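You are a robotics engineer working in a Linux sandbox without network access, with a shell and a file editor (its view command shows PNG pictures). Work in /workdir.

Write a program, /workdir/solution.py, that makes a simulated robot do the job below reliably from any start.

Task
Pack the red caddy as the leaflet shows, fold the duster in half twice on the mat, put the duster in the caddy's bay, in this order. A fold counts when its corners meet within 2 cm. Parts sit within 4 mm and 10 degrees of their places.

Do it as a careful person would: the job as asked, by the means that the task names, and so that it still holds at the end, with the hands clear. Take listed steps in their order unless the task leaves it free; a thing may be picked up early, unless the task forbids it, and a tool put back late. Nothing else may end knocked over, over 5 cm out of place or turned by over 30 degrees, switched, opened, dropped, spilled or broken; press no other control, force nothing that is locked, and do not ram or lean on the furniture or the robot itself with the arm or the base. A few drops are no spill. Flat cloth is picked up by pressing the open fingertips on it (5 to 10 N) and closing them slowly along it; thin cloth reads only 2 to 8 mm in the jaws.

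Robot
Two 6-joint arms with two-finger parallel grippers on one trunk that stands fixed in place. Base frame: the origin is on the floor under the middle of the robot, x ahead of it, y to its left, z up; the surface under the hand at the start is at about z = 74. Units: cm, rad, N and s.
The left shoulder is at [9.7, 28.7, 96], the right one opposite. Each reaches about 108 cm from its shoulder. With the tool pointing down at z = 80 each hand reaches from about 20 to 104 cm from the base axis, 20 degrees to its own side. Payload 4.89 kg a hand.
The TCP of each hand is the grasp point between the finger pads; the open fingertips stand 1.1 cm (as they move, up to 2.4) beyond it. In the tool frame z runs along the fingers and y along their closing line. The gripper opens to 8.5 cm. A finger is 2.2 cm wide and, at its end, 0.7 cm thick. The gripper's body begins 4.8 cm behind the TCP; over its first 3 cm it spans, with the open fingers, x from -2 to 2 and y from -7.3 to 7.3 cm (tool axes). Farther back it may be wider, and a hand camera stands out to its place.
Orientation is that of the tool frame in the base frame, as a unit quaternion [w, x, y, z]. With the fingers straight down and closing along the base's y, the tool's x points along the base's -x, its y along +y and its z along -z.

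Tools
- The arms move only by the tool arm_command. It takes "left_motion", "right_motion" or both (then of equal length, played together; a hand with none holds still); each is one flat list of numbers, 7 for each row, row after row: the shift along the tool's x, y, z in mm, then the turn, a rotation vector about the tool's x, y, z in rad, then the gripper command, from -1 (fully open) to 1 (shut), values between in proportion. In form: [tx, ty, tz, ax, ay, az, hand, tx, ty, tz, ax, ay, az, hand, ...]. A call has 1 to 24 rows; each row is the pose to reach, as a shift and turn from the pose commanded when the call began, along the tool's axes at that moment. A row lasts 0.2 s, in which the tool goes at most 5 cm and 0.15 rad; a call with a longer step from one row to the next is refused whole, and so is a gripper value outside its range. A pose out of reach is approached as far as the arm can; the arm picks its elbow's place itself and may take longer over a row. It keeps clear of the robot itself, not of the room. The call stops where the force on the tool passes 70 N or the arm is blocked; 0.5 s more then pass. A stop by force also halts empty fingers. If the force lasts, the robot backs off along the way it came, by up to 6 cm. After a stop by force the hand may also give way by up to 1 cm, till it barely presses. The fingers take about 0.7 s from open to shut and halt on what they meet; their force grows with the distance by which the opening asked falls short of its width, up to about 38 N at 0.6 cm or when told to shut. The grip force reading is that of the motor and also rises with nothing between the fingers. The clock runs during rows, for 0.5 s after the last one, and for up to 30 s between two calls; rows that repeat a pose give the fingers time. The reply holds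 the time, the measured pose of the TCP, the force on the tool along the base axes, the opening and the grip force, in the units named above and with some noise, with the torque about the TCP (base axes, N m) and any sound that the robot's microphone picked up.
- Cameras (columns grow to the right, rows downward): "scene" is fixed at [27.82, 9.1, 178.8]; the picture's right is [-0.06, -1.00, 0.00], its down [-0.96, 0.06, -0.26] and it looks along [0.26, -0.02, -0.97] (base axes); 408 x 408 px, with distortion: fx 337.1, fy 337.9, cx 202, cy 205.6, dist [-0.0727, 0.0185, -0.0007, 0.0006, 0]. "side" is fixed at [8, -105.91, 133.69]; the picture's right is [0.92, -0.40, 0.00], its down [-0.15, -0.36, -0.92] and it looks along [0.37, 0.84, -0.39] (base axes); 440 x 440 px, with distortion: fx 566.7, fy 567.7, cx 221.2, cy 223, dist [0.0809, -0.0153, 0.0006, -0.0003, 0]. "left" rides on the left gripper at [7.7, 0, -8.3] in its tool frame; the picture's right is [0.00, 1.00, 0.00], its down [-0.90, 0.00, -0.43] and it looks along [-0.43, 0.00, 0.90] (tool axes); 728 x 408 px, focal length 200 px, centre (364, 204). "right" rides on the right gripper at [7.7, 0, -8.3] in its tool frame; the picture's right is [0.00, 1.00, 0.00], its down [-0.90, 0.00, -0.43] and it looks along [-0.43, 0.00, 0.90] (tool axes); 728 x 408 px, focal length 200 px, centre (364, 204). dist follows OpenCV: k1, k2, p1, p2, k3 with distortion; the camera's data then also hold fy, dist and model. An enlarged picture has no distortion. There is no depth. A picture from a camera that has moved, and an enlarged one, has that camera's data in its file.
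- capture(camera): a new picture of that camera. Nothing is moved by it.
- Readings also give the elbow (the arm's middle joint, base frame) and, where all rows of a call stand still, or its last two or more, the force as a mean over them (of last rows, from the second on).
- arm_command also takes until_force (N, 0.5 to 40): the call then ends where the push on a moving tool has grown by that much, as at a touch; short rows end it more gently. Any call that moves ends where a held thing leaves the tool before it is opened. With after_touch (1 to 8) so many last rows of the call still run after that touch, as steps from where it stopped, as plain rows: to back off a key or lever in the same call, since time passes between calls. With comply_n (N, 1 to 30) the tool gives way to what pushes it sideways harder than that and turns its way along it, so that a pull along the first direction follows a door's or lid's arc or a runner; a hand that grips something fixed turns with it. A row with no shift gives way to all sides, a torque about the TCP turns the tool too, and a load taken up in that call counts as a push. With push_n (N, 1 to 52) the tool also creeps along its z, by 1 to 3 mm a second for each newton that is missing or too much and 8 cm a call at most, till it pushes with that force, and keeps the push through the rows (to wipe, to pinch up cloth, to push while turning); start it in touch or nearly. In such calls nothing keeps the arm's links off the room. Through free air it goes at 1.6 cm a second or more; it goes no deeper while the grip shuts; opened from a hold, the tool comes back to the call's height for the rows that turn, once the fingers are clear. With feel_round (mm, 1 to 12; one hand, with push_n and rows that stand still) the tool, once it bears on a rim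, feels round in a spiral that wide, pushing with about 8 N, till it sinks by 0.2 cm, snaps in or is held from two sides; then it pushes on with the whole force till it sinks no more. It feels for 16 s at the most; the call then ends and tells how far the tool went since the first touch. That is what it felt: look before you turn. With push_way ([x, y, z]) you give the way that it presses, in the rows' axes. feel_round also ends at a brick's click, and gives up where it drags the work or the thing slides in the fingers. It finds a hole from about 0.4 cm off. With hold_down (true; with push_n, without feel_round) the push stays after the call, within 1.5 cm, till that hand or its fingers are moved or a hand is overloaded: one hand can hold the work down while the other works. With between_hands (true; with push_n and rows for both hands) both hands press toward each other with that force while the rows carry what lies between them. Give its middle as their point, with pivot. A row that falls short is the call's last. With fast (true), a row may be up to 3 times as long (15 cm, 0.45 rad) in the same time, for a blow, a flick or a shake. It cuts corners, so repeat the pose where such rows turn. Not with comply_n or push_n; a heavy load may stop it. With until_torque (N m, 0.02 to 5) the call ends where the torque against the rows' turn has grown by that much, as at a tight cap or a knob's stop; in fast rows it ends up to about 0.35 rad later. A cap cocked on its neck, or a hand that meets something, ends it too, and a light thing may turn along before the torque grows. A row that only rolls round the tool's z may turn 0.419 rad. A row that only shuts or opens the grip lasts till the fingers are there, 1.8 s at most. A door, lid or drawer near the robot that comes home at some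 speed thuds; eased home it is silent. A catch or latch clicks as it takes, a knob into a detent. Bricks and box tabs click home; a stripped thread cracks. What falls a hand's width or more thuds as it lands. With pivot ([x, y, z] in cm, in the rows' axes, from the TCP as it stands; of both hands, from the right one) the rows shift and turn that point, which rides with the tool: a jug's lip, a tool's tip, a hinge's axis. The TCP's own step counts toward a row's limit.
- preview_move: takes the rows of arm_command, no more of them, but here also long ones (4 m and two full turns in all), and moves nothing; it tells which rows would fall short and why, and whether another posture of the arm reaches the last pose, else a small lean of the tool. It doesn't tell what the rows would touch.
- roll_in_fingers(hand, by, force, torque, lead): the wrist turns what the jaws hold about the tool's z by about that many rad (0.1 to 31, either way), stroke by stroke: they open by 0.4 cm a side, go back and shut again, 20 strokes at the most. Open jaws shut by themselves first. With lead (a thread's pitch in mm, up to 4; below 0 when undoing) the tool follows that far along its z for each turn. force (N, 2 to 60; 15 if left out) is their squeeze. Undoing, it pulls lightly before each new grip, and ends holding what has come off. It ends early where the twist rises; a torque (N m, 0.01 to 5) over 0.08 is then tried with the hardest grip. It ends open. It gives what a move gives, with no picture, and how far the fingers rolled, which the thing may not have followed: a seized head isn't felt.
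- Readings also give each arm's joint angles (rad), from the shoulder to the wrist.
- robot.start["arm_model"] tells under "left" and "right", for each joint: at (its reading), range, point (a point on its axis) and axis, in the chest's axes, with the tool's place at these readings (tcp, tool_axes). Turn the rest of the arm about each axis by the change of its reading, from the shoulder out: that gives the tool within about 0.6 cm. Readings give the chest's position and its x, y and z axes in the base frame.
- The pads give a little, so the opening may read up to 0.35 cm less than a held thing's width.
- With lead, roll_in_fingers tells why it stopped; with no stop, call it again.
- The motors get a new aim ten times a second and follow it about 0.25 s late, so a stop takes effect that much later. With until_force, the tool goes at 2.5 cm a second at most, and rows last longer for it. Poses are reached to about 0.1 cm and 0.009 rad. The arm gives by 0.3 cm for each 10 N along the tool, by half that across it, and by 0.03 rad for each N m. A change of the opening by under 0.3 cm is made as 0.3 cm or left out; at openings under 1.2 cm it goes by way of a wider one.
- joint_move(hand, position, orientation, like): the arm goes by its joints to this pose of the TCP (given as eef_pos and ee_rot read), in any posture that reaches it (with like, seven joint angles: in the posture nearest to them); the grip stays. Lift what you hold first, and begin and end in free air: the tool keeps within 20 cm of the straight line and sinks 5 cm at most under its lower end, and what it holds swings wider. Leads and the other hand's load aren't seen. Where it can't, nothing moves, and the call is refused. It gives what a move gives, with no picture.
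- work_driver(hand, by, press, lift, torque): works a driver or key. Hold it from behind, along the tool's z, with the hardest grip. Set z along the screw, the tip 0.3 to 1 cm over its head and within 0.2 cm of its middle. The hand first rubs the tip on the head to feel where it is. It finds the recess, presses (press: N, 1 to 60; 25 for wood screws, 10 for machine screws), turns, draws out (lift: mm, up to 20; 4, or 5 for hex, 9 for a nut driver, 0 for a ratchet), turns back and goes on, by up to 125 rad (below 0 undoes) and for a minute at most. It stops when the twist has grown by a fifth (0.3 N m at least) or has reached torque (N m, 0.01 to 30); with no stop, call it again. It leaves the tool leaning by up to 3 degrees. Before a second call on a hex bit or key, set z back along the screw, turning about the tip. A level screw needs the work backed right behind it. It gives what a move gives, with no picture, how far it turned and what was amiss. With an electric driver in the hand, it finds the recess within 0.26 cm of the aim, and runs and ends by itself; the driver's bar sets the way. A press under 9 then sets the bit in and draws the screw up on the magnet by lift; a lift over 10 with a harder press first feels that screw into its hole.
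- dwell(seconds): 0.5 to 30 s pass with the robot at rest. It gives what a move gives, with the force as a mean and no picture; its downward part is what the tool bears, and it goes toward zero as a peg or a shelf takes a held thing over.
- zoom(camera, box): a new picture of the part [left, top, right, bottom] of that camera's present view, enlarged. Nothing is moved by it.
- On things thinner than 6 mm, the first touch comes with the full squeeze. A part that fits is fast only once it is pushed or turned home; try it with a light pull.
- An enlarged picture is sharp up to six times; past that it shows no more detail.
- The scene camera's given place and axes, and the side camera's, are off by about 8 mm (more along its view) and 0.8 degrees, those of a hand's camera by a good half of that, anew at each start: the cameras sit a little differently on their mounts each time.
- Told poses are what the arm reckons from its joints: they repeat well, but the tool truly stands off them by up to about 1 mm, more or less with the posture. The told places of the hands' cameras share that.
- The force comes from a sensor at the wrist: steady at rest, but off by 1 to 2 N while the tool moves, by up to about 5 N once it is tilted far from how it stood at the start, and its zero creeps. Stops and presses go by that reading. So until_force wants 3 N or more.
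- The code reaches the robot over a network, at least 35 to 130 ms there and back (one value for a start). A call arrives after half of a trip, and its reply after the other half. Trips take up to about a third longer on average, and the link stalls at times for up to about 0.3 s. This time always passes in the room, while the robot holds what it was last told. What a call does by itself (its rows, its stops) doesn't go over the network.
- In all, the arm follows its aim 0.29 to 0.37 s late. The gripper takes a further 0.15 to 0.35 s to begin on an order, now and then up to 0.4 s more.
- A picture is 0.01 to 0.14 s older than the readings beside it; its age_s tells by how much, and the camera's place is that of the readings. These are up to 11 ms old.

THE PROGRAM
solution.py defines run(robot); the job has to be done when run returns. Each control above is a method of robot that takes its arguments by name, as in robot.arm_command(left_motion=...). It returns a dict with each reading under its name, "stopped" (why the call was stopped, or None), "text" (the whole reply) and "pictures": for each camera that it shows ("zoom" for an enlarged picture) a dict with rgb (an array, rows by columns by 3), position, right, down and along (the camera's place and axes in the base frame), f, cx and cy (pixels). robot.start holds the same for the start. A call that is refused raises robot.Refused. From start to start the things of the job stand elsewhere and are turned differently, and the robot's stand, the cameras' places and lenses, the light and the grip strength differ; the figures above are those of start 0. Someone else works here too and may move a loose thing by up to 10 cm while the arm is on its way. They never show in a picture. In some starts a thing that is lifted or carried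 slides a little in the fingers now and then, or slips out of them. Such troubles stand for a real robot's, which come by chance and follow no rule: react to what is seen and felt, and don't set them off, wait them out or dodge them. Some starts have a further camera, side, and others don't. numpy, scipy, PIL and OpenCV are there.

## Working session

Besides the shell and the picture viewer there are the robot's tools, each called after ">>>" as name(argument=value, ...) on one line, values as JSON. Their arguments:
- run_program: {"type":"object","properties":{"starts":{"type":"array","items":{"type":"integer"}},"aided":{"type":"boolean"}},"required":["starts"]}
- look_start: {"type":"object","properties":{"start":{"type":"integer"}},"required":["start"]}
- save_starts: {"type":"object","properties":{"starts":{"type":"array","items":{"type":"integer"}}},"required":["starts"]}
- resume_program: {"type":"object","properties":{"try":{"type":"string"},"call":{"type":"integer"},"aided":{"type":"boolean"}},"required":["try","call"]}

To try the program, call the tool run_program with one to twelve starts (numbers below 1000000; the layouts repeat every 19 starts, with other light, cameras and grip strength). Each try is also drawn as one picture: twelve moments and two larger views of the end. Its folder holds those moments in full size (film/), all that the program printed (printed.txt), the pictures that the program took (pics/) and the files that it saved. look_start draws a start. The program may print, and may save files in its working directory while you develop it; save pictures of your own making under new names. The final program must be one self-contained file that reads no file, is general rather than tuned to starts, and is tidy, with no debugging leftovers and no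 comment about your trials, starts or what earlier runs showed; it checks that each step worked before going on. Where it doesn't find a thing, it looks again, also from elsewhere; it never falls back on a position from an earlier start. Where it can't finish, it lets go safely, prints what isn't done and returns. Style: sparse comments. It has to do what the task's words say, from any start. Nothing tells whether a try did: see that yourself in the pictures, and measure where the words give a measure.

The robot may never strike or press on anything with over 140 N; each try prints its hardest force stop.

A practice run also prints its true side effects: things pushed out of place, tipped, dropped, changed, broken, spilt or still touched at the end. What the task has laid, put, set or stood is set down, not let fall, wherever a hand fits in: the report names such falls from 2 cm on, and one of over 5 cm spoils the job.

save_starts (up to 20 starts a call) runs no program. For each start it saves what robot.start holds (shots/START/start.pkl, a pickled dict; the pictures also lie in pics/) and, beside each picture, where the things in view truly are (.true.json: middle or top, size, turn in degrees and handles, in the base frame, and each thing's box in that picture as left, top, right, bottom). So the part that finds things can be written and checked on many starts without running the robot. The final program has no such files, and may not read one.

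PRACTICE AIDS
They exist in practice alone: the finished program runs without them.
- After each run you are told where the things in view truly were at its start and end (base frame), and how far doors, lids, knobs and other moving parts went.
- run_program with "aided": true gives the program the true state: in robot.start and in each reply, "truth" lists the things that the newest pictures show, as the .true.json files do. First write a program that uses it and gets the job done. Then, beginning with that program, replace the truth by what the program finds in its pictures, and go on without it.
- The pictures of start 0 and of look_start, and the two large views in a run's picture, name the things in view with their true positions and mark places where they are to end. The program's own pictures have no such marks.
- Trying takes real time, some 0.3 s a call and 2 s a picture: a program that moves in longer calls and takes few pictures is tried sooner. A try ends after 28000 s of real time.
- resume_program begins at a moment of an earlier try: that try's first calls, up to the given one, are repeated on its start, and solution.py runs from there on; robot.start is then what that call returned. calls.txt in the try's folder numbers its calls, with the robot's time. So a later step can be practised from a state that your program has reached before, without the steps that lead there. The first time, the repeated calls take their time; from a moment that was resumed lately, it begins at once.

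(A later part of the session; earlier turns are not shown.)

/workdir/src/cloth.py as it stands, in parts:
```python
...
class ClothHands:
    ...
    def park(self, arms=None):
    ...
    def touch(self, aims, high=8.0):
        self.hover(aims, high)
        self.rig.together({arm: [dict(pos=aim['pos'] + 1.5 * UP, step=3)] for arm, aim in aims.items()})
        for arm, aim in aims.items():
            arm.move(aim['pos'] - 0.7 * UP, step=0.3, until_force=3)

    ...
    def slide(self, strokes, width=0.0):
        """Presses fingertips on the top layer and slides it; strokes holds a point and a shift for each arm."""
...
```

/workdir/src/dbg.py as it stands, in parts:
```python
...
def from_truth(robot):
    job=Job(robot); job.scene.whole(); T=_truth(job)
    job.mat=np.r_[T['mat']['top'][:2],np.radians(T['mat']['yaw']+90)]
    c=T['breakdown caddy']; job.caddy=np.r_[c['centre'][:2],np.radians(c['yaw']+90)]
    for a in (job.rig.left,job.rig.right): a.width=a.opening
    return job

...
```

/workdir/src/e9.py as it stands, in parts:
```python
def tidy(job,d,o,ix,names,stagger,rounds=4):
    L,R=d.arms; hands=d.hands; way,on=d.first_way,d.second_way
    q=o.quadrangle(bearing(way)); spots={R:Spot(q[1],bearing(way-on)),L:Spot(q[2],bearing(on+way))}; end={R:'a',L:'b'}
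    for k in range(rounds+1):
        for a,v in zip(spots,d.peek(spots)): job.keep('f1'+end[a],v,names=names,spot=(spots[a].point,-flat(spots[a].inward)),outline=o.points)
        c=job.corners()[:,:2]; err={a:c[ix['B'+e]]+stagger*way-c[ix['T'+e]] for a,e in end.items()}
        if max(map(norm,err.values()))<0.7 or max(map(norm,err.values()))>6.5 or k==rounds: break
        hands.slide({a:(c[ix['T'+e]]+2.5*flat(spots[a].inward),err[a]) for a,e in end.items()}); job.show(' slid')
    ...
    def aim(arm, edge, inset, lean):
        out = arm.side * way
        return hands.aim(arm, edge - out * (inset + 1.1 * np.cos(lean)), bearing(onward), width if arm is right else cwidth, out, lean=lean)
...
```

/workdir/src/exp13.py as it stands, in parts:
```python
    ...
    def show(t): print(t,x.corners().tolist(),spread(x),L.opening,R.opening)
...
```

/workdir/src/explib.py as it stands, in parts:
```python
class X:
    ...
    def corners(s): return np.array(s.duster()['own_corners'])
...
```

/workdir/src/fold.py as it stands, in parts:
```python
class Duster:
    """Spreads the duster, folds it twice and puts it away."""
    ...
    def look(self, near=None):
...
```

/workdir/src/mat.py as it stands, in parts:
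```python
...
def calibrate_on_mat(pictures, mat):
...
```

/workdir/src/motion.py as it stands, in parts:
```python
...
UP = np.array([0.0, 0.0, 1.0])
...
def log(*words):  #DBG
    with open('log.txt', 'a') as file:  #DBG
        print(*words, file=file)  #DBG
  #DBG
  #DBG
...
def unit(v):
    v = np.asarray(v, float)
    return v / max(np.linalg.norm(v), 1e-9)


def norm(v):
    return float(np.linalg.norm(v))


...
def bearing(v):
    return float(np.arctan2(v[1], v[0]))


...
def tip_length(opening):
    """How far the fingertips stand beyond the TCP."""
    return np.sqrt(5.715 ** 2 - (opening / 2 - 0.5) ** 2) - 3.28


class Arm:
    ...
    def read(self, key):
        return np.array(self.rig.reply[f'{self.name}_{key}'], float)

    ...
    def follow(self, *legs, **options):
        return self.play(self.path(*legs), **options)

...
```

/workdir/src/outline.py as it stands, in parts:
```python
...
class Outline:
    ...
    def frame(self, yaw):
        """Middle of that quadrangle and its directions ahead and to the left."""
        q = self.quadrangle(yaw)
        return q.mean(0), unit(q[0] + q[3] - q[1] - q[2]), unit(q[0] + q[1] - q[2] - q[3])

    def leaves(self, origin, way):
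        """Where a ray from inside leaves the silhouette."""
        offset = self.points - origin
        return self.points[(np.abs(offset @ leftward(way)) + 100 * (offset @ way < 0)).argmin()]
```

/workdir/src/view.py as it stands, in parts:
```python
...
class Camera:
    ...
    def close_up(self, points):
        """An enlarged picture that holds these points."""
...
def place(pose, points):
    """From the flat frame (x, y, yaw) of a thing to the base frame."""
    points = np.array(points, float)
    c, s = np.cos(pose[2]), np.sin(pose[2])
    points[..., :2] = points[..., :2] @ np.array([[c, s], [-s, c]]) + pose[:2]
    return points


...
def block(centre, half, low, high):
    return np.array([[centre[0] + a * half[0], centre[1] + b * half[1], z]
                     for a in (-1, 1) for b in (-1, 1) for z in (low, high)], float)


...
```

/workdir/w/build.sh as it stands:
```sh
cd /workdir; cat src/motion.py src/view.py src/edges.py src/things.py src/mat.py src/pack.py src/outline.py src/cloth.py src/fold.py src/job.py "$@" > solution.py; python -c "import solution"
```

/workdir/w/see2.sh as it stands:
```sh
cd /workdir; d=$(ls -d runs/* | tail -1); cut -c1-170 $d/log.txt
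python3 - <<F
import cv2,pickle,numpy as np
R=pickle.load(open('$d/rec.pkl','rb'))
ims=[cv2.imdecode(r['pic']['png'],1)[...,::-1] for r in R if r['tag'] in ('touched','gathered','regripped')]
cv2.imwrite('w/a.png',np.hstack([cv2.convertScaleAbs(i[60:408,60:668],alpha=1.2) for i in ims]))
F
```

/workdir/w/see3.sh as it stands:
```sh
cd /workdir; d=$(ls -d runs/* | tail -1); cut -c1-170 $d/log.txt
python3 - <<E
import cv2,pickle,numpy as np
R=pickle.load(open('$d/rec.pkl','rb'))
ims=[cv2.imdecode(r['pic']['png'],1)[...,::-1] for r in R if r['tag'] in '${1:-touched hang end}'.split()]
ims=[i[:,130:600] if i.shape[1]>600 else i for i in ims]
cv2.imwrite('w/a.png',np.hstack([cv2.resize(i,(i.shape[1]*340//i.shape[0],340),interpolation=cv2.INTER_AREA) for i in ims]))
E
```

```bash
cd /workdir; grep -n "^def \|^    def " src/exp*.py src/e[1-7].py | cut -c1-150; for r in runs/01[6-9]* runs/02* runs/03[3-9]* runs/04[0-4]*; do echo "$r $(grep -o 'def [a-z_0-9]*' $r/solution.py | tail -3 | tr '\n' ' ') $(wc -l < $r/log.txt 2>/dev/null)"; done 2>/dev/null
```

```text
src/exp1.py:2:def run(robot):
src/exp1.py:7:    def show(tag): print(tag,rig.reply['stopped'],rig.reply['right_eef_pos'],rig.reply['right_contact_force'],rig.reply['right_opening']
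src/exp10.py:2:def peek(x,cam,a,p,az,dist=14,el=0.5,half=9):
src/exp10.py:9:def run(robot):
src/exp10.py:13:    def show(t): print(t,x.corners().tolist(),spread(x))
src/exp11.py:2:def run(robot):
src/exp11.py:6:    def show(t): print(t,x.corners().tolist(),spread(x))
src/exp11.py:18:    def leg(xy,h,tilt): return dict(**R.leaning(at(xy,74.5+h),turn(over*tilt)@r0),step=1.5)
src/exp12.py:2:def fold2(x,d,o,w,draw=1.3,back=True,cams=None,lean=0.35,sway=-1,shift=0.0,inset=0.3,width=5.6):
src/exp12.py:21:def transfer(x,d,o,way,high=4.2):
src/exp12.py:27:    def leg(xy,h,a,tilt=0): return dict(**R.leaning(at(xy,74.5+h),turn(np.cross(UP,at(e,0))*tilt)@turn(UP*a)@r0),step=1.5)
src/exp12.py:39:def run(robot):
src/exp12.py:44:    def show(t): print(t,x.corners().tolist(),spread(x))
src/exp13.py:2:def run(robot):
src/exp13.py:7:    def show(t): print(t,x.corners().tolist(),spread(x),L.opening,R.opening)
src/exp13.py:9:    def pic(): cams[R].close_up(block(d.tip(R),(2.5,2.5),d.tip(R)[2]-1,d.tip(R)[2]+3))
src/exp14.py:3:def run(robot):
src/exp14.py:6:    def truth():
src/exp14.py:11:    def pose(name): t=truth()[name]; return np.r_[t['centre'][:2],np.radians(t['yaw']+90)]
src/exp14.py:14:    def note(tag,part=None):
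src/exp14.py:19:    def shot(tag,part,points,camera=cam):
src/exp14.py:34:    def obstacles(part):
src/exp2.py:3:def run(robot):
src/exp2.py:5:    def truth(): return {t['name']:t for t in rig.reply['truth']}
src/exp2.py:8:    def show(*tag): print(*tag,(rig.reply['stopped'] or '')[:20],rig.reply['right_eef_pos'],rig.reply['right_contact_force'],rig.reply['
src/exp3.py:2:def run(robot):
src/exp3.py:6:    def trial(d,closing,w,lean,press,n=6,lat=0):
src/exp4.py:2:def run(robot):
src/exp4.py:14:    def two(*legs):
src/exp5.py:5:    def __init__(s,robot):
src/exp5.py:9:    def truth(s): return {t['name']:t for t in s.rig.reply['truth']}
src/exp5.py:10:    def nearest(s,p):
src/exp5.py:12:    def quickpack(s):
src/exp5.py:23:def run(robot):
src/exp6.py:2:def run(robot):
src/exp6.py:8:    def trial(tag,off,closing,w,n=3,press=0.3,twist=0):
src/exp7.py:2:def run(robot):
src/exp8.py:2:def flatten(x,d,areas):
src/exp8.py:29:def spread(x):
src/exp8.py:31:def box(o,mat):
src/exp8.py:35:def run(robot):
src/exp9.py:2:def run(robot):
src/explib.py:3:    def __init__(s,robot):
src/explib.py:6:    def duster(s):
src/explib.py:9:    def corners(s): return np.array(s.duster()['own_corners'])
src/explib.py:10:    def show(s,tag,a=None):
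src/explib.py:13:    def pinch(s,a,xy,R,z0,w=4,push=6,high=6):
src/explib.py:19:    def top(s,c=(55.5,10),h=24):
src/explib.py:21:    def inward(s,v,p,r=3.5):
src/explib.py:26:    def yaw_for(s,a,p,closing):
src/explib.py:29:    def park(s):
src/explib.py:31:    def outline(s,v,z=74.8):
src/explib.py:35:    def pinch2(s,spots,z0=74.5,w=3,push=6):
src/explib.py:41:    def both(s,*legs):
src/explib.py:50:    def calib(s):
src/explib.py:53:    def tcp(s,xy,z,R,w=0):
src/explib.py:56:    def pinch3(s,spots,z0=74.5,w=2.5,push=6,quiet=False):
src/explib.py:62:    def pair(s,psi,lean=0.2): return tool_down(psi-np.pi/2,lean),tool_down(psi+np.pi/2,lean)
src/explib.py:63:    def carry(s,D,psi,*legs,lean=0.2):
src/explib.py:66:    def lay2(s,P,Q,drop=30):
src/explib.py:79:    def tipat(s,p,R,w=0):
src/explib.py:81:    def pinch4(s,spots,w=3,z0=74.5,press=0.2,high=8):
src/explib.py:88:    def together(s,plan):
src/explib.py:98:    def rel(s,a):
src/explib2.py:5:def log(*a):
src/explib2.py:8:    def __init__(s,robot):
src/explib2.py:12:    def show(s,tag):
src/explib2.py:15:    def rel(s,a):
src/explib2.py:19:    def truth(s): return {t['name']:t for t in s.rig.reply['truth']}
src/explib2.py:20:    def nearest(s,p):
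src/explib2.py:22:    def quickpack(s):
src/explib3.py:3:def layout(x):
src/explib3.py:5:def flatten(x,d,areas,need=700,**kw):
src/explib3.py:32:def spread(x):
src/explib4.py:2:def fold1(x,d,o,sign=1):
src/explib4.py:13:def nudge(x,a,p,shift,rot,press=0.12):
src/explib4.py:19:def away(x,a,d):
src/explib5.py:2:def fold2(x,d,o,w,draw=1.3,back=True,cams=None,lean=0.35,sway=-1,shift=0.0,inset=0.3,width=5.6):
src/explib5.py:21:def transfer(x,d,o,way,high=4.2):
src/explib5.py:27:    def leg(xy,h,a,tilt=0): return dict(**R.leaning(at(xy,74.5+h),turn(np.cross(UP,at(e,0))*tilt)@turn(UP*a)@r0),step=1.5)
src/e1.py:2:def run(robot):
src/e1.py:4:    def nudge(p,shift,rot,press=0.12):
src/e1.py:10:    def views(tag):
src/e2.py:2:def run(robot):
src/e2.py:17:    def peek():
src/e3.py:2:def run(robot):
src/e3.py:10:    def traced(plans,**kw):
src/e3.py:19:    def lay2(*a,**k): traced.on=True; lay(*a,**k)
src/e4.py:2:def run(robot):
src/e4.py:6:    def pic(): job.hand_camera.close_up(block(d.tip(R),(5,5),d.tip(R)[2]-1,d.tip(R)[2]+3))
src/e5.py:2:def run(robot):
src/e5.py:6:    def pic(): v=job.hand_camera.close_up(block(d.tip(R),(5,5),d.tip(R)[2]-1,d.tip(R)[2]+3)); job.keep('p',v)
src/e6.py:2:def run(robot):
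src/e6.py:5:    def pic(): job.hand_camera.close_up(block(d.tip(R),(5,5),d.tip(R)[2]-1,d.tip(R)[2]+3))
src/e6.py:6:    def sp(): side.close_up(block(middle,(11,11),74,84))
src/e6.py:18:    def stage(s,h,tilt): return {a:dict(**a.leaning(at(tips[a]+on*(s-(tips[a]-middle)@on),74.5+h),turn(np.cross(UP,at(-on,0))*tilt)@rots[
src/e6.py:19:    def go(*st): job.rig.together({a:[stage(*s)[a] for s in st] for a in d.arms})
src/e7.py:2:def run(robot):
src/e7.py:4:    def P(s,t): return job.mat[:2]-s*on-t*way
src/e7.py:5:    def peek():
runs/016_start0 def flatten def spread def run  46
runs/016_start1 def flatten def spread def run  58
runs/016_start10 def flatten def spread def run  44
runs/016_start11 def flatten def spread def run  59
runs/016_start14 def flatten def spread def run  95
runs/016_start18 def flatten def spread def run  45
runs/016_start2 def flatten def spread def run  89
runs/016_start3 def flatten def spread def run  45
runs/016_start5 def flatten def spread def run  66
runs/016_start6 def flatten def spread def run  35
runs/016_start7 def flatten def spread def run  42
runs/016_start8 def flatten def spread def run  76
runs/017_start7 def peek def run def show  13
runs/018_start7 def run def show def leg  19
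runs/019_start7 def transfer def run def show  7
runs/020_start7 def transfer def run def show  6
runs/021_start7 def transfer def run def show  5
runs/022_start7 def leg def run def show  5
runs/023_start7 def away def run def show  
runs/024_start7 def away def run def show  
runs/025_start7 def run def show def pic  2
runs/026_start0 def obstacles def route def free  1
runs/026_start1 def obstacles def route def free  1
runs/026_start10 def obstacles def route def free  1
runs/026_start11 def obstacles def route def free  1
runs/026_start14 def obstacles def route def free  1
runs/026_start18 def obstacles def route def free  1
runs/026_start2 def obstacles def route def free  1
runs/026_start3 def obstacles def route def free  1
runs/026_start5 def obstacles def route def free  1
runs/026_start6 def obstacles def route def free  1
runs/026_start7 def obstacles def route def free  1
runs/026_start8 def obstacles def route def free  1
runs/027_start1 def obstacles def route def free  96
runs/028_start0 def obstacles def route def free  114
runs/028_start10 def obstacles def route def free  101
runs/028_start11 def obstacles def route def free  223
runs/028_start13 def obstacles def route def free  126
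runs/028_start14 def obstacles def route def free  108
runs/028_start18 def obstacles def route def free  101
runs/028_start2 def obstacles def route def free  97
runs/028_start3 def obstacles def route def free  221
runs/028_start5 def obstacles def route def free  91
runs/028_start6 def obstacles def route def free  94
runs/028_start7 def obstacles def route def free  95
runs/028_start8 def obstacles def route def free  178
runs/029_start13 def truth def note def run  164
runs/033_start7 def run def nudge def views  1
runs/034_start7 def name_corners def run def peek  23
runs/035_start7 def run def traced def lay2  25
runs/036_start7 def strip_setup def run def pic  10
runs/037_start7 def strip_setup def run def pic  11
runs/038_start7 def strip_setup def run def pic  11
runs/039_start7 def strip_setup def run def pic  11
runs/040_start7 def sp def stage def go  17
runs/041_start7 def strip_setup def run def pic  10
runs/042_start7 def strip_setup def run def pic  10
runs/043_start7 def run def  def peek  18
runs/044_start7 def stack_setup def run def pic  14
```

```bash
cd /workdir; cat src/e6.py; for r in 036 037 038 039 040 041 042 043 044; do echo == $r; cut -c1-170 runs/${r}*/log.txt; done
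```

```text
def run(robot):
    job,d,o,way,on=strip_setup(robot); L,R=d.arms; side=job.side
    q=o.sides(bearing(way)); middle,way,on=q.mean(0),unit(q[0]+q[3]-q[1]-q[2]),unit(q[0]+q[1]-q[2]-q[3])
    def pic(): job.hand_camera.close_up(block(d.tip(R),(5,5),d.tip(R)[2]-1,d.tip(R)[2]+3))
    def sp(): side.close_up(block(middle,(11,11),74,84))
    aims={}
    for arm,s in ((L,1),(R,-1)):
        edge=o.leaves(middle+s*5.0*way,on)
        rot=d.pinch_rot(arm,edge,bearing(on),s*way)
        rot=turn(np.cross(UP,at(on,0))*0.04)@turn(np.cross(UP,at(s*way,0))*LEAN)@rot
        tip=at(edge-(INNER-WIDTH/2)*on,74.5+1.1*abs(rot[2,0]))
        aims[arm]=dict(pos=tip-rot[:,2]*tip_length(WIDTH),rot=rot,width=WIDTH)
    print(job.rig.clearance(*[(aims[a]['pos'],aims[a]['rot']) for a in d.arms]))
    d.touch(aims); pic()
    d.gather({a:at(-SHIFT*on,0) for a in d.arms},press=0.25,count=8); job.show('H'); pic()
    tips={a:d.tip(a)[:2] for a in d.arms}; rots={a:a.rot for a in d.arms}
    def stage(s,h,tilt): return {a:dict(**a.leaning(at(tips[a]+on*(s-(tips[a]-middle)@on),74.5+h),turn(np.cross(UP,at(-on,0))*tilt)@rots[a],1.0),step=1.5) for a in d.arms}
    def go(*st): job.rig.together({a:[stage(*s)[a] for s in st] for a in d.arms})
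    go((7.5,4,0),(3,7.5,0.1),(-2,7.5,0.3)); job.show('up'); sp()
    go((-6.5,4.5,0.5),(END,1.8,TILT)); job.show('down'); sp()
    job.rig.together({a:[dict(width=5.0,count=3),dict(count=2)] for a in d.arms}); job.show('open'); pic()
    job.rig.together({a:[dict(pos=a.pos-5*a.rot[:,2],step=1.5),dict(pos=a.pos-5*a.rot[:,2]+5*UP)] for a in d.arms})
    o=d.look(); job.show(f'fold2 {o.area:.0f}'); sp()
INNER,WIDTH,SHIFT,LEAN,END,TILT=4.6,5.6,2.4,0.15,-8.8,0.5
== 036
start t231 Ba(-13.8,5.7,0.2) Bb(13.9,5.8,0.1) Ta(-14.3,6.2,0.4) Tb(12.8,6.0,0.4) [0.7, 1.1]
   touch left zt 0.30
   touch right zt 0.21
   gather [('right', 0.36, np.float64(2.8))] 243.2
H t243 Ba(-13.2,5.9,0.1) Bb(13.3,5.9,0.1) Ta(-12.9,6.8,0.2) Tb(11.7,6.0,0.1) [1.0, 1.6]
   gather [('left', 0.23, np.float64(1.8))] 247.1
C t247 Ba(-13.2,5.5,0.1) Bb(13.4,4.2,0.1) Ta(-12.9,6.0,0.3) Tb(11.8,4.6,0.2) [0.6, 1.6]
hang 0.36 t251 Ba(-4.8,6.8,7.2) Bb(5.3,7.3,8.2) Ta(-5.2,8.4,8.8) Tb(5.5,6.8,9.6) 10.8
   laid [0.23, 0.36] t258 Ba(2.3,8.8,0.2) Bb(4.9,9.4,0.1) Ta(1.3,10.4,0.1) Tb(3.7,8.7,0.3) 3.7
fold2 186 t263 Ba(2.2,8.8,0.3) Bb(4.9,9.5,0.1) Ta(1.3,10.4,0.1) Tb(4.2,9.0,0.3) 3.7
== 037
start t231 Ba(-13.8,5.7,0.2) Bb(13.9,5.8,0.1) Ta(-14.3,6.2,0.4) Tb(12.8,6.0,0.4) [0.7, 1.1]
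   touch right zt 0.31
pushed t239 Ba(-13.8,5.7,0.2) Bb(13.9,5.8,0.1) Ta(-13.4,6.3,0.4) Tb(11.7,5.3,0.3) [0.7, 2.3]
   touch left zt 0.18
   touch right zt 0.05
touched t249 Ba(-13.8,5.7,0.1) Bb(13.9,5.8,0.1) Ta(-13.6,6.2,0.4) Tb(12.0,5.4,0.4) [0.6, 1.9]
   gather [('right', 0.31, np.float64(5.8)), ('left', 0.29, np.float64(5.7))] 257.5
H t258 Ba(-12.5,6.3,0.2) Bb(11.9,5.7,0.1) Ta(-12.4,6.6,0.4) Tb(10.5,5.2,0.3) [0.4, 1.5]
hang 0.31 t261 Ba(-1.8,5.2,3.5) Bb(1.4,5.1,3.9) Ta(-4.0,6.0,4.7) Tb(1.0,5.2,6.2) 5.6
   laid [0.29, 0.31] t268 Ba(7.6,5.7,0.1) Bb(7.4,5.6,0.4) Ta(6.4,6.3,0.1) Tb(5.6,5.6,0.8) 2.1
fold2 202 t274 Ba(7.6,5.7,0.1) Bb(7.4,5.6,0.4) Ta(6.4,6.3,0.1) Tb(5.6,5.6,0.8) 2.1
== 038
start t231 Ba(-13.8,5.7,0.2) Bb(13.9,5.8,0.1) Ta(-14.3,6.2,0.4) Tb(12.8,6.0,0.4) [0.7, 1.1]
   touch right zt 0.31
pushed t240 Ba(-13.8,5.7,0.2) Bb(13.9,5.8,0.1) Ta(-12.6,6.4,0.4) Tb(10.5,5.2,0.3) [1.4, 3.4]
   touch left zt 0.19
   touch right zt 0.00
touched t250 Ba(-13.8,5.7,0.2) Bb(13.9,5.8,0.1) Ta(-12.9,6.4,0.4) Tb(10.7,5.2,0.2) [1.1, 3.2]
   gather [('right', 0.0, np.float64(7.2)), ('left', 0.23, np.float64(6.9))] 257.6
H t258 Ba(-13.7,5.5,0.4) Bb(13.6,4.3,0.1) Ta(-13.4,5.4,0.5) Tb(10.8,4.2,0.2) [0.4, 2.8]
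hang 0.0 t259 Ba(-13.6,5.2,0.2) Bb(13.7,4.2,0.1) Ta(-13.2,5.2,0.4) Tb(11.0,4.1,0.2) [0.4, 2.7]
   laid [0.23, 0.0] t268 Ba(8.6,-0.1,0.1) Bb(11.2,1.3,0.2) Ta(5.2,-2.5,1.1) Tb(8.0,2.6,0.1) 7.1
fold2 172 t273 Ba(8.6,-0.1,0.1) Bb(11.2,1.2,0.2) Ta(5.2,-2.5,1.0) Tb(8.1,2.6,0.1) 7.1
== 039
start t231 Ba(-13.8,5.7,0.2) Bb(13.9,5.8,0.1) Ta(-14.3,6.2,0.4) Tb(12.8,6.0,0.4) [0.7, 1.1]
   touch right zt 0.31
pushed t240 Ba(-13.8,5.7,0.2) Bb(13.9,5.8,0.1) Ta(-12.6,6.4,0.4) Tb(10.5,5.2,0.3) [1.4, 3.4]
   touch left zt 0.20
   touch right zt 0.14
touched t249 Ba(-13.8,5.7,0.2) Bb(13.9,5.8,0.1) Ta(-12.9,6.4,0.4) Tb(10.7,5.2,0.2) [1.1, 3.2]
   gather [('right', 0.29, np.float64(3.8)), ('left', 0.23, np.float64(2.9))] 258.6
H t259 Ba(-11.0,6.7,0.3) Bb(11.0,6.9,0.4) Ta(-10.4,6.6,0.5) Tb(8.7,6.0,0.3) [0.6, 2.4]
hang 0.29 t262 Ba(-1.8,5.2,4.9) Bb(1.3,5.3,5.1) Ta(-7.1,2.8,6.7) Tb(4.7,3.0,7.5) 11.8
   laid [0.23, 0.29] t270 Ba(6.2,5.0,0.1) Bb(6.4,5.4,0.3) Ta(0.5,2.2,0.1) Tb(4.8,4.4,0.4) 6.7
fold2 169 t275 Ba(6.1,4.9,0.1) Bb(6.2,5.2,0.3) Ta(0.4,2.3,0.1) Tb(4.7,4.4,0.5) 6.5
== 040
start t231 Ba(-13.8,5.7,0.2) Bb(13.9,5.8,0.1) Ta(-14.3,6.2,0.4) Tb(12.8,6.0,0.4) [0.7, 1.1]
   touch left zt 0.15
   touch right zt 0.14
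   gather [('left', 0.83, np.float64(4.0)), ('right', 0.75, np.float64(5.1))] 244.9
H t245 Ba(-13.5,4.9,0.2) Bb(13.8,5.6,0.1) Ta(-10.0,4.9,0.8) Tb(12.2,5.9,0.3) [1.6, 3.6]
up t248 Ba(-4.0,-3.0,0.9) Bb(13.8,5.6,0.1) Ta(2.0,4.2,7.7) Tb(12.2,5.9,0.3) [1.6, 11.6]
down t250 Ba(-0.7,-4.8,2.5) Bb(13.8,5.6,0.1) Ta(8.8,4.0,1.9) Tb(12.2,5.9,0.4) [1.6, 4.1]
open t253 Ba(-0.7,-4.9,2.3) Bb(13.9,5.5,0.1) Ta(10.3,4.7,2.0) Tb(12.4,5.9,0.1) [1.5, 3.0]
PARK None rce: 0.1
right_joint angles: [0.469, 1.363, 0.0, 0.082, 1.054, 1.581, -1.881]
right_elbow: [42.81, -22.5, 104.81]
right hand out of reach, approached as far as the arm can: row 1 (row 1: joint 3 at its end (1 is at the shoulder); short by 2.2 cm and 0.0 rad)
left joints allow a turn about the tool's z of: [2.269, -3.665]
right joints allow a turn about the tool's z of: [4.887, -1.047]
chest position: [0.0, 0.01, 95.99]
chest axes: [[1.0, 0.0, 0.0001], [0.0, 1.0, 0.0001], [-0.0001, -0.0001, 1.0]]
fold2 193 t255 Ba(-0.4,-5.1,2.3) Bb(13.9,5.5,0.1) Ta(10.3,4.5,2.0) Tb(12.4,5.9,0.2) [1.5, 3.0]
== 041
start t231 Ba(-13.8,5.7,0.2) Bb(13.9,5.8,0.1) Ta(-14.3,6.2,0.4) Tb(12.8,6.0,0.4) [0.7, 1.1]
   touch right zt 0.30
   touch left zt 0.22
   touch right zt 0.14
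touched t249 Ba(-13.8,5.7,0.2) Bb(13.9,5.8,0.1) Ta(-13.4,6.4,0.4) Tb(11.9,5.4,0.4) [0.8, 2.0]
   gather [('right', 0.31, np.float64(6.1)), ('left', 0.23, np.float64(6.5))] 254.9
H t255 Ba(-11.1,6.4,0.2) Bb(10.9,6.9,0.3) Ta(-11.4,6.0,0.3) Tb(9.3,5.7,0.3) [0.5, 2.0]
hang 0.31 16.2 t258 Ba(-2.3,5.7,4.9) Bb(1.3,6.0,5.1) Ta(-4.1,4.4,5.3) Tb(1.1,4.8,6.7) 5.7
   laid [0.23, 0.31] t265 Ba(6.7,5.4,0.1) Bb(6.6,6.9,0.1) Ta(6.3,4.2,0.1) Tb(5.0,5.9,0.4) 2.7
fold2 195 t271 Ba(6.6,5.4,0.1) Bb(6.4,6.9,0.1) Ta(6.3,4.2,0.1) Tb(4.8,5.9,0.4) 2.7
== 042
start t231 Ba(-13.8,5.7,0.2) Bb(13.9,5.8,0.1) Ta(-14.3,6.2,0.4) Tb(12.8,6.0,0.4) [0.7, 1.1]
   touch right zt 0.34
   touch left zt 0.18
   touch right zt 0.18
touched t248 Ba(-13.8,5.7,0.1) Bb(13.9,5.8,0.1) Ta(-13.7,6.2,0.4) Tb(12.1,5.3,0.4) [0.6, 1.9]
   gather [('right', 0.29, np.float64(3.1)), ('left', 0.81, np.float64(6.4))] 266.7
H t267 Ba(-12.3,6.1,0.2) Bb(12.5,5.9,0.1) Ta(-12.4,5.7,0.4) Tb(11.0,5.2,0.3) [0.4, 1.7]
hang 0.29 16.5 t270 Ba(-1.9,5.3,3.5) Bb(2.0,6.1,3.8) Ta(-4.2,4.9,4.7) Tb(1.4,4.9,5.1) 6.3
   laid [0.23, 0.29] t277 Ba(7.4,5.5,0.1) Bb(7.8,5.8,0.2) Ta(6.1,4.1,0.5) Tb(6.9,4.8,0.8) 2.4
fold2 193 t283 Ba(7.4,5.5,0.1) Bb(7.8,5.8,0.2) Ta(6.2,4.2,0.5) Tb(6.9,4.8,0.8) 2.3
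== 043
start t274 Ba(7.6,5.7,0.1) Bb(7.4,5.6,0.4) Ta(6.4,6.3,0.1) Tb(5.6,5.6,0.8) 2.1
   slid zt -0.02 F 2.8 t285 Ba(6.4,5.7,0.1) Bb(6.3,5.7,0.4) Ta(6.1,6.4,0.1) Tb(5.2,5.4,1.9) 2.2
pushed t287 Ba(6.4,5.8,0.1) Bb(7.1,5.7,1.0) Ta(6.2,6.4,0.1) Tb(5.5,5.5,1.4) 1.7
   slid zt -0.04 F 2.1 t296 Ba(5.4,5.8,0.1) Bb(5.4,5.8,0.4) Ta(5.1,6.4,0.1) Tb(4.2,5.5,2.1) 2.3
pushed t298 Ba(6.5,5.7,0.1) Bb(6.9,5.7,1.2) Ta(5.6,6.3,0.1) Tb(5.4,5.5,2.0) 2.2
   slid zt 1.00 F -0.7 t306 Ba(7.4,5.7,0.1) Bb(7.4,5.7,0.3) Ta(6.2,6.4,0.1) Tb(5.9,5.8,0.7) 1.5
pulled t308 Ba(7.4,5.7,0.1) Bb(7.4,5.7,0.3) Ta(6.2,6.4,0.1) Tb(5.9,5.7,0.7) 1.6
PARK None  0.1
right_joint angles: [0.072, 0.274, 0.0, 1.723, 1.993, 1.569, -3.06]
right_elbow: [17.4, -40.5, 136.91]
right hand out of reach, approached as far as the arm can: row 11 (row 11: joint 6 at its end (1 is at the shoulder); short by 2.2 cm and 0.017 rad)
left joints allow a turn about the tool's z of: [1.92, -4.014]
right joints allow a turn about the tool's z of: [6.109, 0.0]
chest position: [0.0, 0.0, 95.99]
chest axes: [[1.0, -0.0002, 0.0001], [0.0002, 1.0, 0.0001], [-0.0001, -0.0001, 1.0]]
   touch right zt 0.20
   gather [('right', 0.57, np.float64(13.0))] 326.7
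bay t339 Ba(3.3,6.5,0.1) Bb(4.0,6.6,0.1) Ta(3.1,7.0,0.0) Tb(2.6,6.6,0.5) 1.5
== 044
start t233 Ba(-13.8,5.7,0.2) Bb(13.9,5.8,0.1) Ta(-14.3,6.2,0.4) Tb(12.8,6.0,0.4) [0.7, 1.1]
   touch right zt 0.31
   touch left zt 0.20
   touch right zt 0.14
touched t247 Ba(-13.8,5.7,0.1) Bb(13.9,5.8,0.1) Ta(-13.5,6.3,0.4) Tb(12.2,5.2,0.4) [0.7, 1.8]
   gather [('right', 0.39, np.float64(7.0)), ('left', 0.29, np.float64(5.0))] 256.6
H t257 Ba(-11.1,6.4,0.2) Bb(10.7,6.9,0.3) Ta(-11.4,6.4,0.3) Tb(9.6,5.5,0.3) [0.3, 1.8]
regrip 0.31 t260 Ba(-11.1,6.4,0.2) Bb(10.7,6.7,0.2) Ta(-11.2,6.4,0.3) Tb(9.8,5.2,0.3) [0.2, 1.7]
hang 0.31 16.7 t264 Ba(-1.9,6.2,5.5) Bb(1.8,6.4,5.5) Ta(-2.3,6.2,5.9) Tb(1.2,5.3,6.8) 4.2
   laid [0.23, 0.31] t271 Ba(6.2,5.8,0.2) Bb(6.7,6.2,0.4) Ta(5.6,5.9,0.1) Tb(5.6,5.2,0.6) 1.5
fold2 199 t278 Ba(6.2,5.8,0.2) Bb(6.6,6.2,0.4) Ta(5.6,5.9,0.1) Tb(5.6,5.2,0.6) 1.5
   touch right zt 0.24
   gather [('right', 0.47, np.float64(7.9))] 289.6
bay t302 Ba(6.9,6.5,0.0) Bb(7.4,6.3,0.4) Ta(6.2,6.8,0.0) Tb(5.8,5.6,0.6) 1.8
```

```bash
cd /workdir; cat > w/p.py <<'F'
NAMES={0:'Tb',1:'Bb',2:'Ba',3:'Ta'}; FIX=[-0.009,0.002,0.002,-0.125,-0.041,-0.364]
STAGGER=-0.2; IRON=1.0; PUSH=1.8; RETIDY=None; P=dict(width=5.2,cwidth=5.2,lean=0.6,inset=-0.15,order='HC',cinset=-0.1,clean=0.5)
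F
python3 - <<'F'
s=open('/workdir/src/e9.py').read()
s=s.replace("err={a:c[ix['B'+e]]+stagger*way-c[ix['T'+e]] for a,e in end.items()}","err={a:c[ix['B'+e]]+stagger*way+a.side*0.2*on-c[ix['T'+e]] for a,e in end.items()}")
s=s.replace("max(map(norm,err.values()))<0.7","(k and max(map(norm,err.values()))<1.2)")
open('/workdir/src/e9.py','w').write(s)
F
sh w/build.sh src/dbg.py src/e9.py w/p.py
```

```text
(no output)
```

>>> resume_program(try="047_start13", call=279, aided=true)

```text
start 13: the program ran to its end; ended at 632 s after 69 calls; force stops 0; side effects: none; picture: runs/058_start13/film.png
truly, at the start (base frame, cm): breakdown caddy middle [76.5, -38.5, 75.3], turned -90.0 degrees; chain lube can middle [86.0, -18.5, 79.4], turned -90.0 degrees; brake fluid bottle middle [86.0, 3.5, 78.4], turned -90.0 degrees; bulb carton middle [86.0, -7.5, 77.3], turned -90.0 degrees; patch tin middle [75.5, -7.5, 75.7], turned -90.0 degrees; fuse carton middle [65.5, -18.5, 75.6], turned -90.0 degrees; tape roll middle [75.5, 3.5, 75.4], turned -90.0 degrees; spark plug carton middle [75.5, -18.5, 75.6], turned -90.0 degrees; box spanner middle [65.5, -2.5, 75.5], turned -90.0 degrees; duster middle [92.3, 24.4, 76.0], its own corners [[85.7, 31.3, 75.3], [90.9, 24.9, 74.2], [88.4, 19.4, 77.6], [97.4, 33.9, 74.1]], 29% lying open; mat top [75.5, -7.5, 74.5], turned -90.0 degrees; caddy's bay top [67.9, -38.5, 74.3], turned -90.0 degrees; rubber mat middle [75.5, -7.5, 74.2], turned -90.0 degrees
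truly, at the end (base frame, cm): breakdown caddy middle [76.5, -38.5, 75.3], turned -90.0 degrees; chain lube can middle [91.2, -32.3, 80.3], turned -90.0 degrees; brake fluid bottle middle [91.2, -38.5, 79.3], turned -90.0 degrees; bulb carton middle [91.0, -44.7, 78.2], turned -90.0 degrees; patch tin middle [85.0, -32.4, 76.6], turned -90.0 degrees; fuse carton middle [85.0, -38.7, 76.5], turned -90.0 degrees; tape roll middle [85.2, -44.7, 76.3], turned -90.0 degrees; spark plug carton middle [79.5, -33.8, 76.5], turned -90.0 degrees; box spanner middle [79.6, -43.3, 76.4], turned -90.0 degrees; duster middle [74.3, -7.9, 75.1], its own corners [[87.9, -3.8, 75.2], [88.4, -3.4, 74.6], [67.7, -21.0, 74.8], [67.0, -19.7, 74.8]], 45% lying open; mat top [75.5, -7.5, 74.5], turned -90.0 degrees; caddy's bay top [67.9, -38.5, 74.3], turned -90.0 degrees; rubber mat middle [75.5, -7.5, 74.2], turned -90.0 degrees; leaflet middle [106.7, -14.8, 87.3], turned -89.0 degrees
```

```bash
cd /workdir; sh w/see2.sh
```

```text
start t518 Ba(-14.1,6.4,0.9) Bb(13.3,7.6,0.1) Ta(-11.6,5.8,0.5) Tb(15.2,4.0,0.7) [2.6, 4.1]
 slid t535 Ba(-14.2,6.4,0.1) Bb(13.3,7.6,0.1) Ta(-13.8,6.4,0.3) Tb(12.9,8.2,0.8) [0.5, 1.0]
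TIDY 360 t541 Ba(-14.2,6.4,0.1) Bb(13.3,7.6,0.1) Ta(-13.8,6.4,0.3) Tb(12.9,8.2,0.8) [0.5, 1.0]
ironed t569 Ba(-14.2,6.4,0.1) Bb(13.3,7.6,0.1) Ta(-13.7,6.4,0.3) Tb(12.9,8.2,0.7) [0.5, 0.9]
pushed t588 Ba(-14.2,6.4,0.1) Bb(13.3,7.6,0.1) Ta(-13.6,6.1,0.3) Tb(12.7,8.1,0.7) [0.8, 1.0]
hem 0.55
 touched t599 Ba(-14.2,6.4,0.1) Bb(13.3,7.6,0.1) Ta(-13.6,6.1,0.3) Tb(12.7,8.1,0.8) [0.8, 1.1]
 gathered [5.24, 0.0] t607 Ba(-14.2,6.4,0.1) Bb(13.2,7.7,0.1) Ta(-13.6,6.1,0.3) Tb(12.6,8.2,0.7) [0.8, 1.0]
 gathered [0.88, 0.0] t616 Ba(-13.9,5.4,0.2) Bb(13.3,7.6,0.1) Ta(-13.2,4.4,0.3) Tb(12.8,7.7,0.7) [0.8, 1.2]
   hang t617 Ba(-13.8,5.3,0.2) Bb(13.3,7.5,0.1) Ta(-13.0,4.2,0.3) Tb(12.7,7.4,0.7) [0.9, 1.3]
   laid [0.0, 0.03] t624 Ba(-13.8,5.3,0.2) Bb(13.3,7.5,0.1) Ta(-13.0,4.2,0.3) Tb(12.7,7.5,0.7) [0.8, 1.3]
FOLD2 334 t628 Ba(-13.8,5.3,0.3) Bb(13.3,7.5,0.1) Ta(-13.4,3.9,0.3) Tb(12.7,7.4,0.7) [0.9, 1.5]
```

View /workdir/w/a.png

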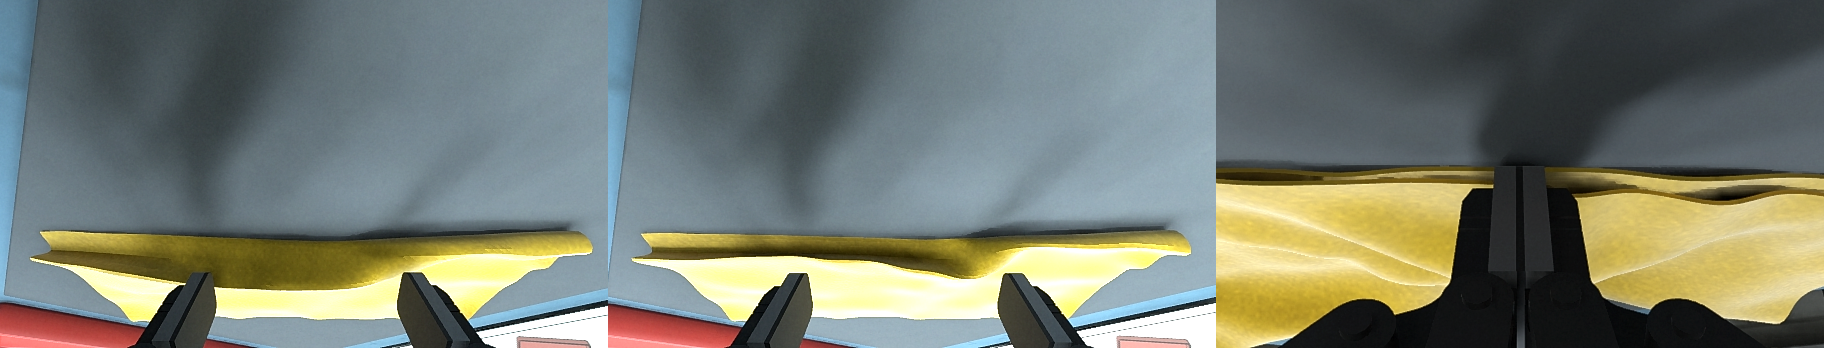

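```bash
cd /workdir; cat > src/e12.py <<'F'

def trial(job,d,ix,p,on,way,press,width,count,lean=0.0):
    hands=d.hands; R=d.arms[1]
    def L():
        c=job.corners(); return np.array([norm(c[ix[l+'a']]-c[ix[l+'b']]) for l in 'TB'])
    hands.touch({R:hands.aim(R,p,bearing(on),width,-way,lean=lean)},4)
    l0=L(); top=R.pos.copy(); pressed=R.pos-press*UP
    R.follow(dict(pos=pressed),dict(count=2)); f=R.read('contact_force')[2]
    shut=pressed-R.rot[:,2]*(tip_length(0.8)-tip_length(width))
    R.follow(*[dict(pos=pressed-R.rot[:,2]*(tip_length(w)-tip_length(width)),width=w) for w in np.linspace(width,1.2,count)[1:]],dict(count=3))
    l1=L(); f2=R.read('contact_force')[2]
    R.follow(*[dict(pos=pressed-R.rot[:,2]*(tip_length(w)-tip_length(width)),width=w) for w in np.linspace(1.2,width+0.4,6)[1:]],dict(count=3),dict(pos=top+2*UP))
    log(f'press {press} w {width} n {count} lean {lean} F {f:.0f} {f2:.0f}  T,B gathered',(l0-l1).round(1),'before',l0.round(1),'after',L().round(1))
def run(robot):
    job=from_truth(robot); job.hand_camera.fix=np.array(FIX); job.duster=d=Duster(job); way,on=d.first_way,d.second_way
    d.hands.park()
    job.scene.fix=calibrate_on_mat([job.scene.close_up(place(job.mat,block((0,0),(22,24),74,76))).picture],job.mat)
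    ix={n:i for i,n in NAMES.items()}; job.frame=(d.site[:2],-on,-way,NAMES); job.show('start')
    o=d.look(); tidy(job,d,o,ix,NAMES,0.0); o=d.look(); job.show(f'TIDY {o.area:.0f}')
    m,way,on=o.frame(bearing(way)); hem=o.leaves(m,-way)
    for v in VAR: trial(job,d,ix,hem+v[0]*way,on,way,*v[1:])
    job.show('end')
    job.keep('end',job.scene.close_up(block(o.centre,(18,18),74,75)))
F
cat > w/p.py <<'F'
NAMES={0:'Tb',1:'Bb',2:'Ba',3:'Ta'}; FIX=[-0.009,0.002,0.002,-0.125,-0.041,-0.364]
VAR=[(1.6,0.0,5.2,7),(1.6,0.25,5.2,7),(1.6,0.6,5.2,7),(1.6,1.1,5.2,7),(1.6,0.25,8.0,10),(1.6,0.25,5.2,2),(1.6,0.25,5.2,20),(1.6,0.6,5.2,7,0.5),(1.6,0.6,5.2,7,-0.5)]
F
sh w/build.sh src/dbg.py src/e9.py src/e12.py w/p.py
```

```text
(no output)
```

>>> resume_program(try="047_start13", call=279, aided=true)

```text
start 13: the program ran to its end; ended at 668 s after 76 calls; force stops 0; side effects: none; picture: runs/059_start13/film.png
truly, at the start (base frame, cm): breakdown caddy middle [76.5, -38.5, 75.3], turned -90.0 degrees; chain lube can middle [86.0, -18.5, 79.4], turned -90.0 degrees; brake fluid bottle middle [86.0, 3.5, 78.4], turned -90.0 degrees; bulb carton middle [86.0, -7.5, 77.3], turned -90.0 degrees; patch tin middle [75.5, -7.5, 75.7], turned -90.0 degrees; fuse carton middle [65.5, -18.5, 75.6], turned -90.0 degrees; tape roll middle [75.5, 3.5, 75.4], turned -90.0 degrees; spark plug carton middle [75.5, -18.5, 75.6], turned -90.0 degrees; box spanner middle [65.5, -2.5, 75.5], turned -90.0 degrees; duster middle [92.3, 24.4, 76.0], its own corners [[85.7, 31.3, 75.3], [90.9, 24.9, 74.2], [88.4, 19.4, 77.6], [97.4, 33.9, 74.1]], 29% lying open; mat top [75.5, -7.5, 74.5], turned -90.0 degrees; caddy's bay top [67.9, -38.5, 74.3], turned -90.0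 degrees; rubber mat middle [75.5, -7.5, 74.2], turned -90.0 degrees
truly, at the end (base frame, cm): breakdown caddy middle [76.5, -38.5, 75.3], turned -90.0 degrees; chain lube can middle [91.2, -32.3, 80.3], turned -90.0 degrees; brake fluid bottle middle [91.2, -38.5, 79.3], turned -90.0 degrees; bulb carton middle [91.0, -44.7, 78.2], turned -90.0 degrees; patch tin middle [85.0, -32.4, 76.6], turned -90.0 degrees; fuse carton middle [85.0, -38.7, 76.5], turned -90.0 degrees; tape roll middle [85.2, -44.7, 76.3], turned -90.0 degrees; spark plug carton middle [79.5, -33.8, 76.5], turned -90.0 degrees; box spanner middle [79.6, -43.3, 76.4], turned -90.0 degrees; duster middle [75.9, -9.6, 75.3], its own corners [[84.3, -13.2, 75.0], [88.3, -5.3, 74.6], [72.2, -21.7, 75.2], [77.1, -20.0, 74.6]], 43% lying open; mat top [75.5, -7.5, 74.5], turned -90.0 degrees; caddy's bay top [67.9, -38.5, 74.3], turned -90.0 degrees; rubber mat middle [75.5, -7.5, 74.2], turned -90.0 degrees; leaflet middle [106.7, -14.8, 87.3], turned -89.0 degrees
```

```bash
cd /workdir; sh w/see3.sh
```

```text
start t518 Ba(-14.1,6.4,0.9) Bb(13.3,7.6,0.1) Ta(-11.6,5.8,0.5) Tb(15.2,4.0,0.7) [2.6, 4.1]
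 slid t535 Ba(-14.3,6.4,0.4) Bb(13.3,7.6,0.1) Ta(-13.9,6.5,0.3) Tb(12.9,7.8,0.8) [0.5, 0.8]
TIDY 355 t541 Ba(-14.3,6.4,0.4) Bb(13.3,7.6,0.1) Ta(-13.9,6.5,0.3) Tb(12.9,7.8,0.8) [0.5, 0.8]
press 0.0 w 5.2 n 7 lean 0.0 F 2 0  T,B gathered [3.8 0. ] before [26.8 27.6] after [23.  27.6]
press 0.25 w 5.2 n 7 lean 0.0 F 6 4  T,B gathered [3.2 0.1] before [23.1 27.6] after [19.6 27.5]
press 0.6 w 5.2 n 7 lean 0.0 F 12 11  T,B gathered [ 0.6 -0. ] before [19.6 27.5] after [18.9 27.6]
press 1.1 w 5.2 n 7 lean 0.0 F 20 19  T,B gathered [2.3 0.1] before [20.  27.6] after [18.2 27.7]
press 0.25 w 8.0 n 10 lean 0.0 F 5 3  T,B gathered [8.3 0.1] before [18.4 27.7] after [16.7 27.5]
press 0.25 w 5.2 n 2 lean 0.0 F 5 4  T,B gathered [5.3 0.1] before [16.8 27.5] after [13.7 27.5]
press 0.25 w 5.2 n 20 lean 0.0 F 5 4  T,B gathered [ 3.3 -0. ] before [13.7 27.5] after [13.  27.5]
press 0.6 w 5.2 n 7 lean 0.5 F 10 10  T,B gathered [2.9 3.6] before [13.  27.5] after [12.1 24.3]
press 0.6 w 5.2 n 7 lean -0.5 F 11 12  T,B gathered [3.4 1.7] before [12.3 24.3] after [ 9.9 23. ]
end t668 Ba(-11.1,9.0,0.7) Bb(11.9,8.8,0.1) Ta(-6.4,11.2,0.1) Tb(3.5,11.5,0.5) [5.2, 8.9]
```

```bash
cd /workdir; python3 - <<'F'
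s=open('src/e12.py').read()
s=s.replace("    for v in VAR: trial(job,d,ix,hem+v[0]*way,on,way,*v[1:])\n","""    for v in VAR:
        trial(job,d,ix,hem+(v[0]+1.1*np.cos(v[4]))*way,on,way,*v[1:]); log('inside',v[0])
        c=job.corners()[:,:2]; T={d.arms[1]:(c[ix['Ta']],c[ix['Ba']]),d.arms[0]:(c[ix['Tb']],c[ix['Bb']])}
        d.hands.slide({a:(t+2.5*unit(way+a.side*on),b-t+a.side*0.2*on) for a,(t,b) in T.items()}); job.show('  restored'); d.hands.park()
""")
open('src/e12.py','w').write(s)
F
cat > w/p.py <<'F'
NAMES={0:'Tb',1:'Bb',2:'Ba',3:'Ta'}; FIX=[-0.009,0.002,0.002,-0.125,-0.041,-0.364]
VAR=[(1.2,0.3,5.2,7,0.6),(1.2,0.7,5.2,7,0.6),(1.2,1.4,5.2,7,0.6),(0.4,0.7,5.2,7,0.6),(0.4,1.4,5.2,7,0.6)]
F
sh w/build.sh src/dbg.py src/e9.py src/e12.py w/p.py
```

```text
(no output)
```

>>> resume_program(try="047_start13", call=279, aided=true)

```text
start 13: the program ran to its end; ended at 708 s after 82 calls; force stops 0; side effects: none; picture: runs/060_start13/film.png
truly, at the start (base frame, cm): breakdown caddy middle [76.5, -38.5, 75.3], turned -90.0 degrees; chain lube can middle [86.0, -18.5, 79.4], turned -90.0 degrees; brake fluid bottle middle [86.0, 3.5, 78.4], turned -90.0 degrees; bulb carton middle [86.0, -7.5, 77.3], turned -90.0 degrees; patch tin middle [75.5, -7.5, 75.7], turned -90.0 degrees; fuse carton middle [65.5, -18.5, 75.6], turned -90.0 degrees; tape roll middle [75.5, 3.5, 75.4], turned -90.0 degrees; spark plug carton middle [75.5, -18.5, 75.6], turned -90.0 degrees; box spanner middle [65.5, -2.5, 75.5], turned -90.0 degrees; duster middle [92.3, 24.4, 76.0], its own corners [[85.7, 31.3, 75.3], [90.9, 24.9, 74.2], [88.4, 19.4, 77.6], [97.4, 33.9, 74.1]], 29% lying open; mat top [75.5, -7.5, 74.5], turned -90.0 degrees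; caddy's bay top [67.9, -38.5, 74.3], turned -90.0 degrees; rubber mat middle [75.5, -7.5, 74.2], turned -90.0 degrees
truly, at the end (base frame, cm): breakdown caddy middle [76.5, -38.5, 75.3], turned -90.0 degrees; chain lube can middle [91.2, -32.3, 80.3], turned -90.0 degrees; brake fluid bottle middle [91.2, -38.5, 79.3], turned -90.0 degrees; bulb carton middle [91.0, -44.7, 78.2], turned -90.0 degrees; patch tin middle [85.0, -32.4, 76.6], turned -90.0 degrees; fuse carton middle [85.0, -38.7, 76.5], turned -90.0 degrees; tape roll middle [85.2, -44.7, 76.3], turned -90.0 degrees; spark plug carton middle [79.5, -33.8, 76.5], turned -90.0 degrees; box spanner middle [79.6, -43.3, 76.4], turned -90.0 degrees; duster middle [76.1, -9.8, 75.2], its own corners [[88.2, -8.8, 75.2], [88.0, -8.5, 74.6], [74.2, -21.8, 74.6], [74.2, -22.0, 74.6]], 41% lying open; mat top [75.6, -7.5, 74.5], turned -90.0 degrees; caddy's bay top [67.9, -38.5, 74.3], turned -90.0 degrees
```

```bash
cd /workdir; sh w/see3.sh
```

```text
start t518 Ba(-14.1,6.4,0.9) Bb(13.3,7.6,0.1) Ta(-11.6,5.8,0.5) Tb(15.2,4.0,0.7) [2.6, 4.1]
 slid t535 Ba(-14.3,6.4,0.1) Bb(13.3,7.6,0.1) Ta(-13.7,6.2,0.3) Tb(12.9,8.0,0.8) [0.6, 0.9]
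TIDY 356 t541 Ba(-14.3,6.4,0.1) Bb(13.3,7.6,0.1) Ta(-13.7,6.2,0.3) Tb(12.9,8.0,0.8) [0.6, 0.9]
press 0.3 w 5.2 n 7 lean 0.6 F 6 5  T,B gathered [7.  0.1] before [26.7 27.6] after [21.2 27.6]
inside 1.2
  restored t568 Ba(-14.3,6.4,0.2) Bb(13.4,7.6,0.1) Ta(-13.7,6.6,0.1) Tb(13.3,7.6,0.9) [0.6, 0.8]
press 0.7 w 5.2 n 7 lean 0.6 F 12 11  T,B gathered [4.4 1.5] before [27.  27.7] after [21.8 26.2]
inside 1.2
  restored t603 Ba(-12.9,7.6,0.2) Bb(13.3,7.6,0.1) Ta(-12.7,7.8,0.2) Tb(13.7,7.4,0.7) [0.2, 0.8]
press 1.4 w 5.2 n 7 lean 0.6 F 29 26  T,B gathered [4.  2.6] before [26.5 26.2] after [22.2 23.1]
inside 1.2
  restored t639 Ba(-11.9,8.8,0.2) Bb(11.3,9.3,0.1) Ta(-11.7,9.0,0.2) Tb(11.3,9.3,0.7) [0.3, 0.6]
press 0.7 w 5.2 n 7 lean 0.6 F 12 11  T,B gathered [5.2 2.3] before [23.  23.1] after [18.3 20.9]
inside 0.4
  restored t670 Ba(-10.0,10.2,0.2) Bb(10.8,9.7,0.1) Ta(-10.3,10.3,0.1) Tb(10.8,10.0,0.7) [0.3, 0.7]
press 1.4 w 5.2 n 7 lean 0.6 F 29 28  T,B gathered [3.8 1.7] before [21.2 20.9] after [17.4 19.3]
inside 0.4
  restored t704 Ba(-9.8,10.5,0.1) Bb(9.4,10.8,0.1) Ta(-9.9,10.6,0.1) Tb(9.3,11.2,0.7) [0.2, 0.7]
end t708 Ba(-9.8,10.5,0.1) Bb(9.4,10.8,0.1) Ta(-9.9,10.6,0.1) Tb(9.3,11.2,0.7) [0.2, 0.7]
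```

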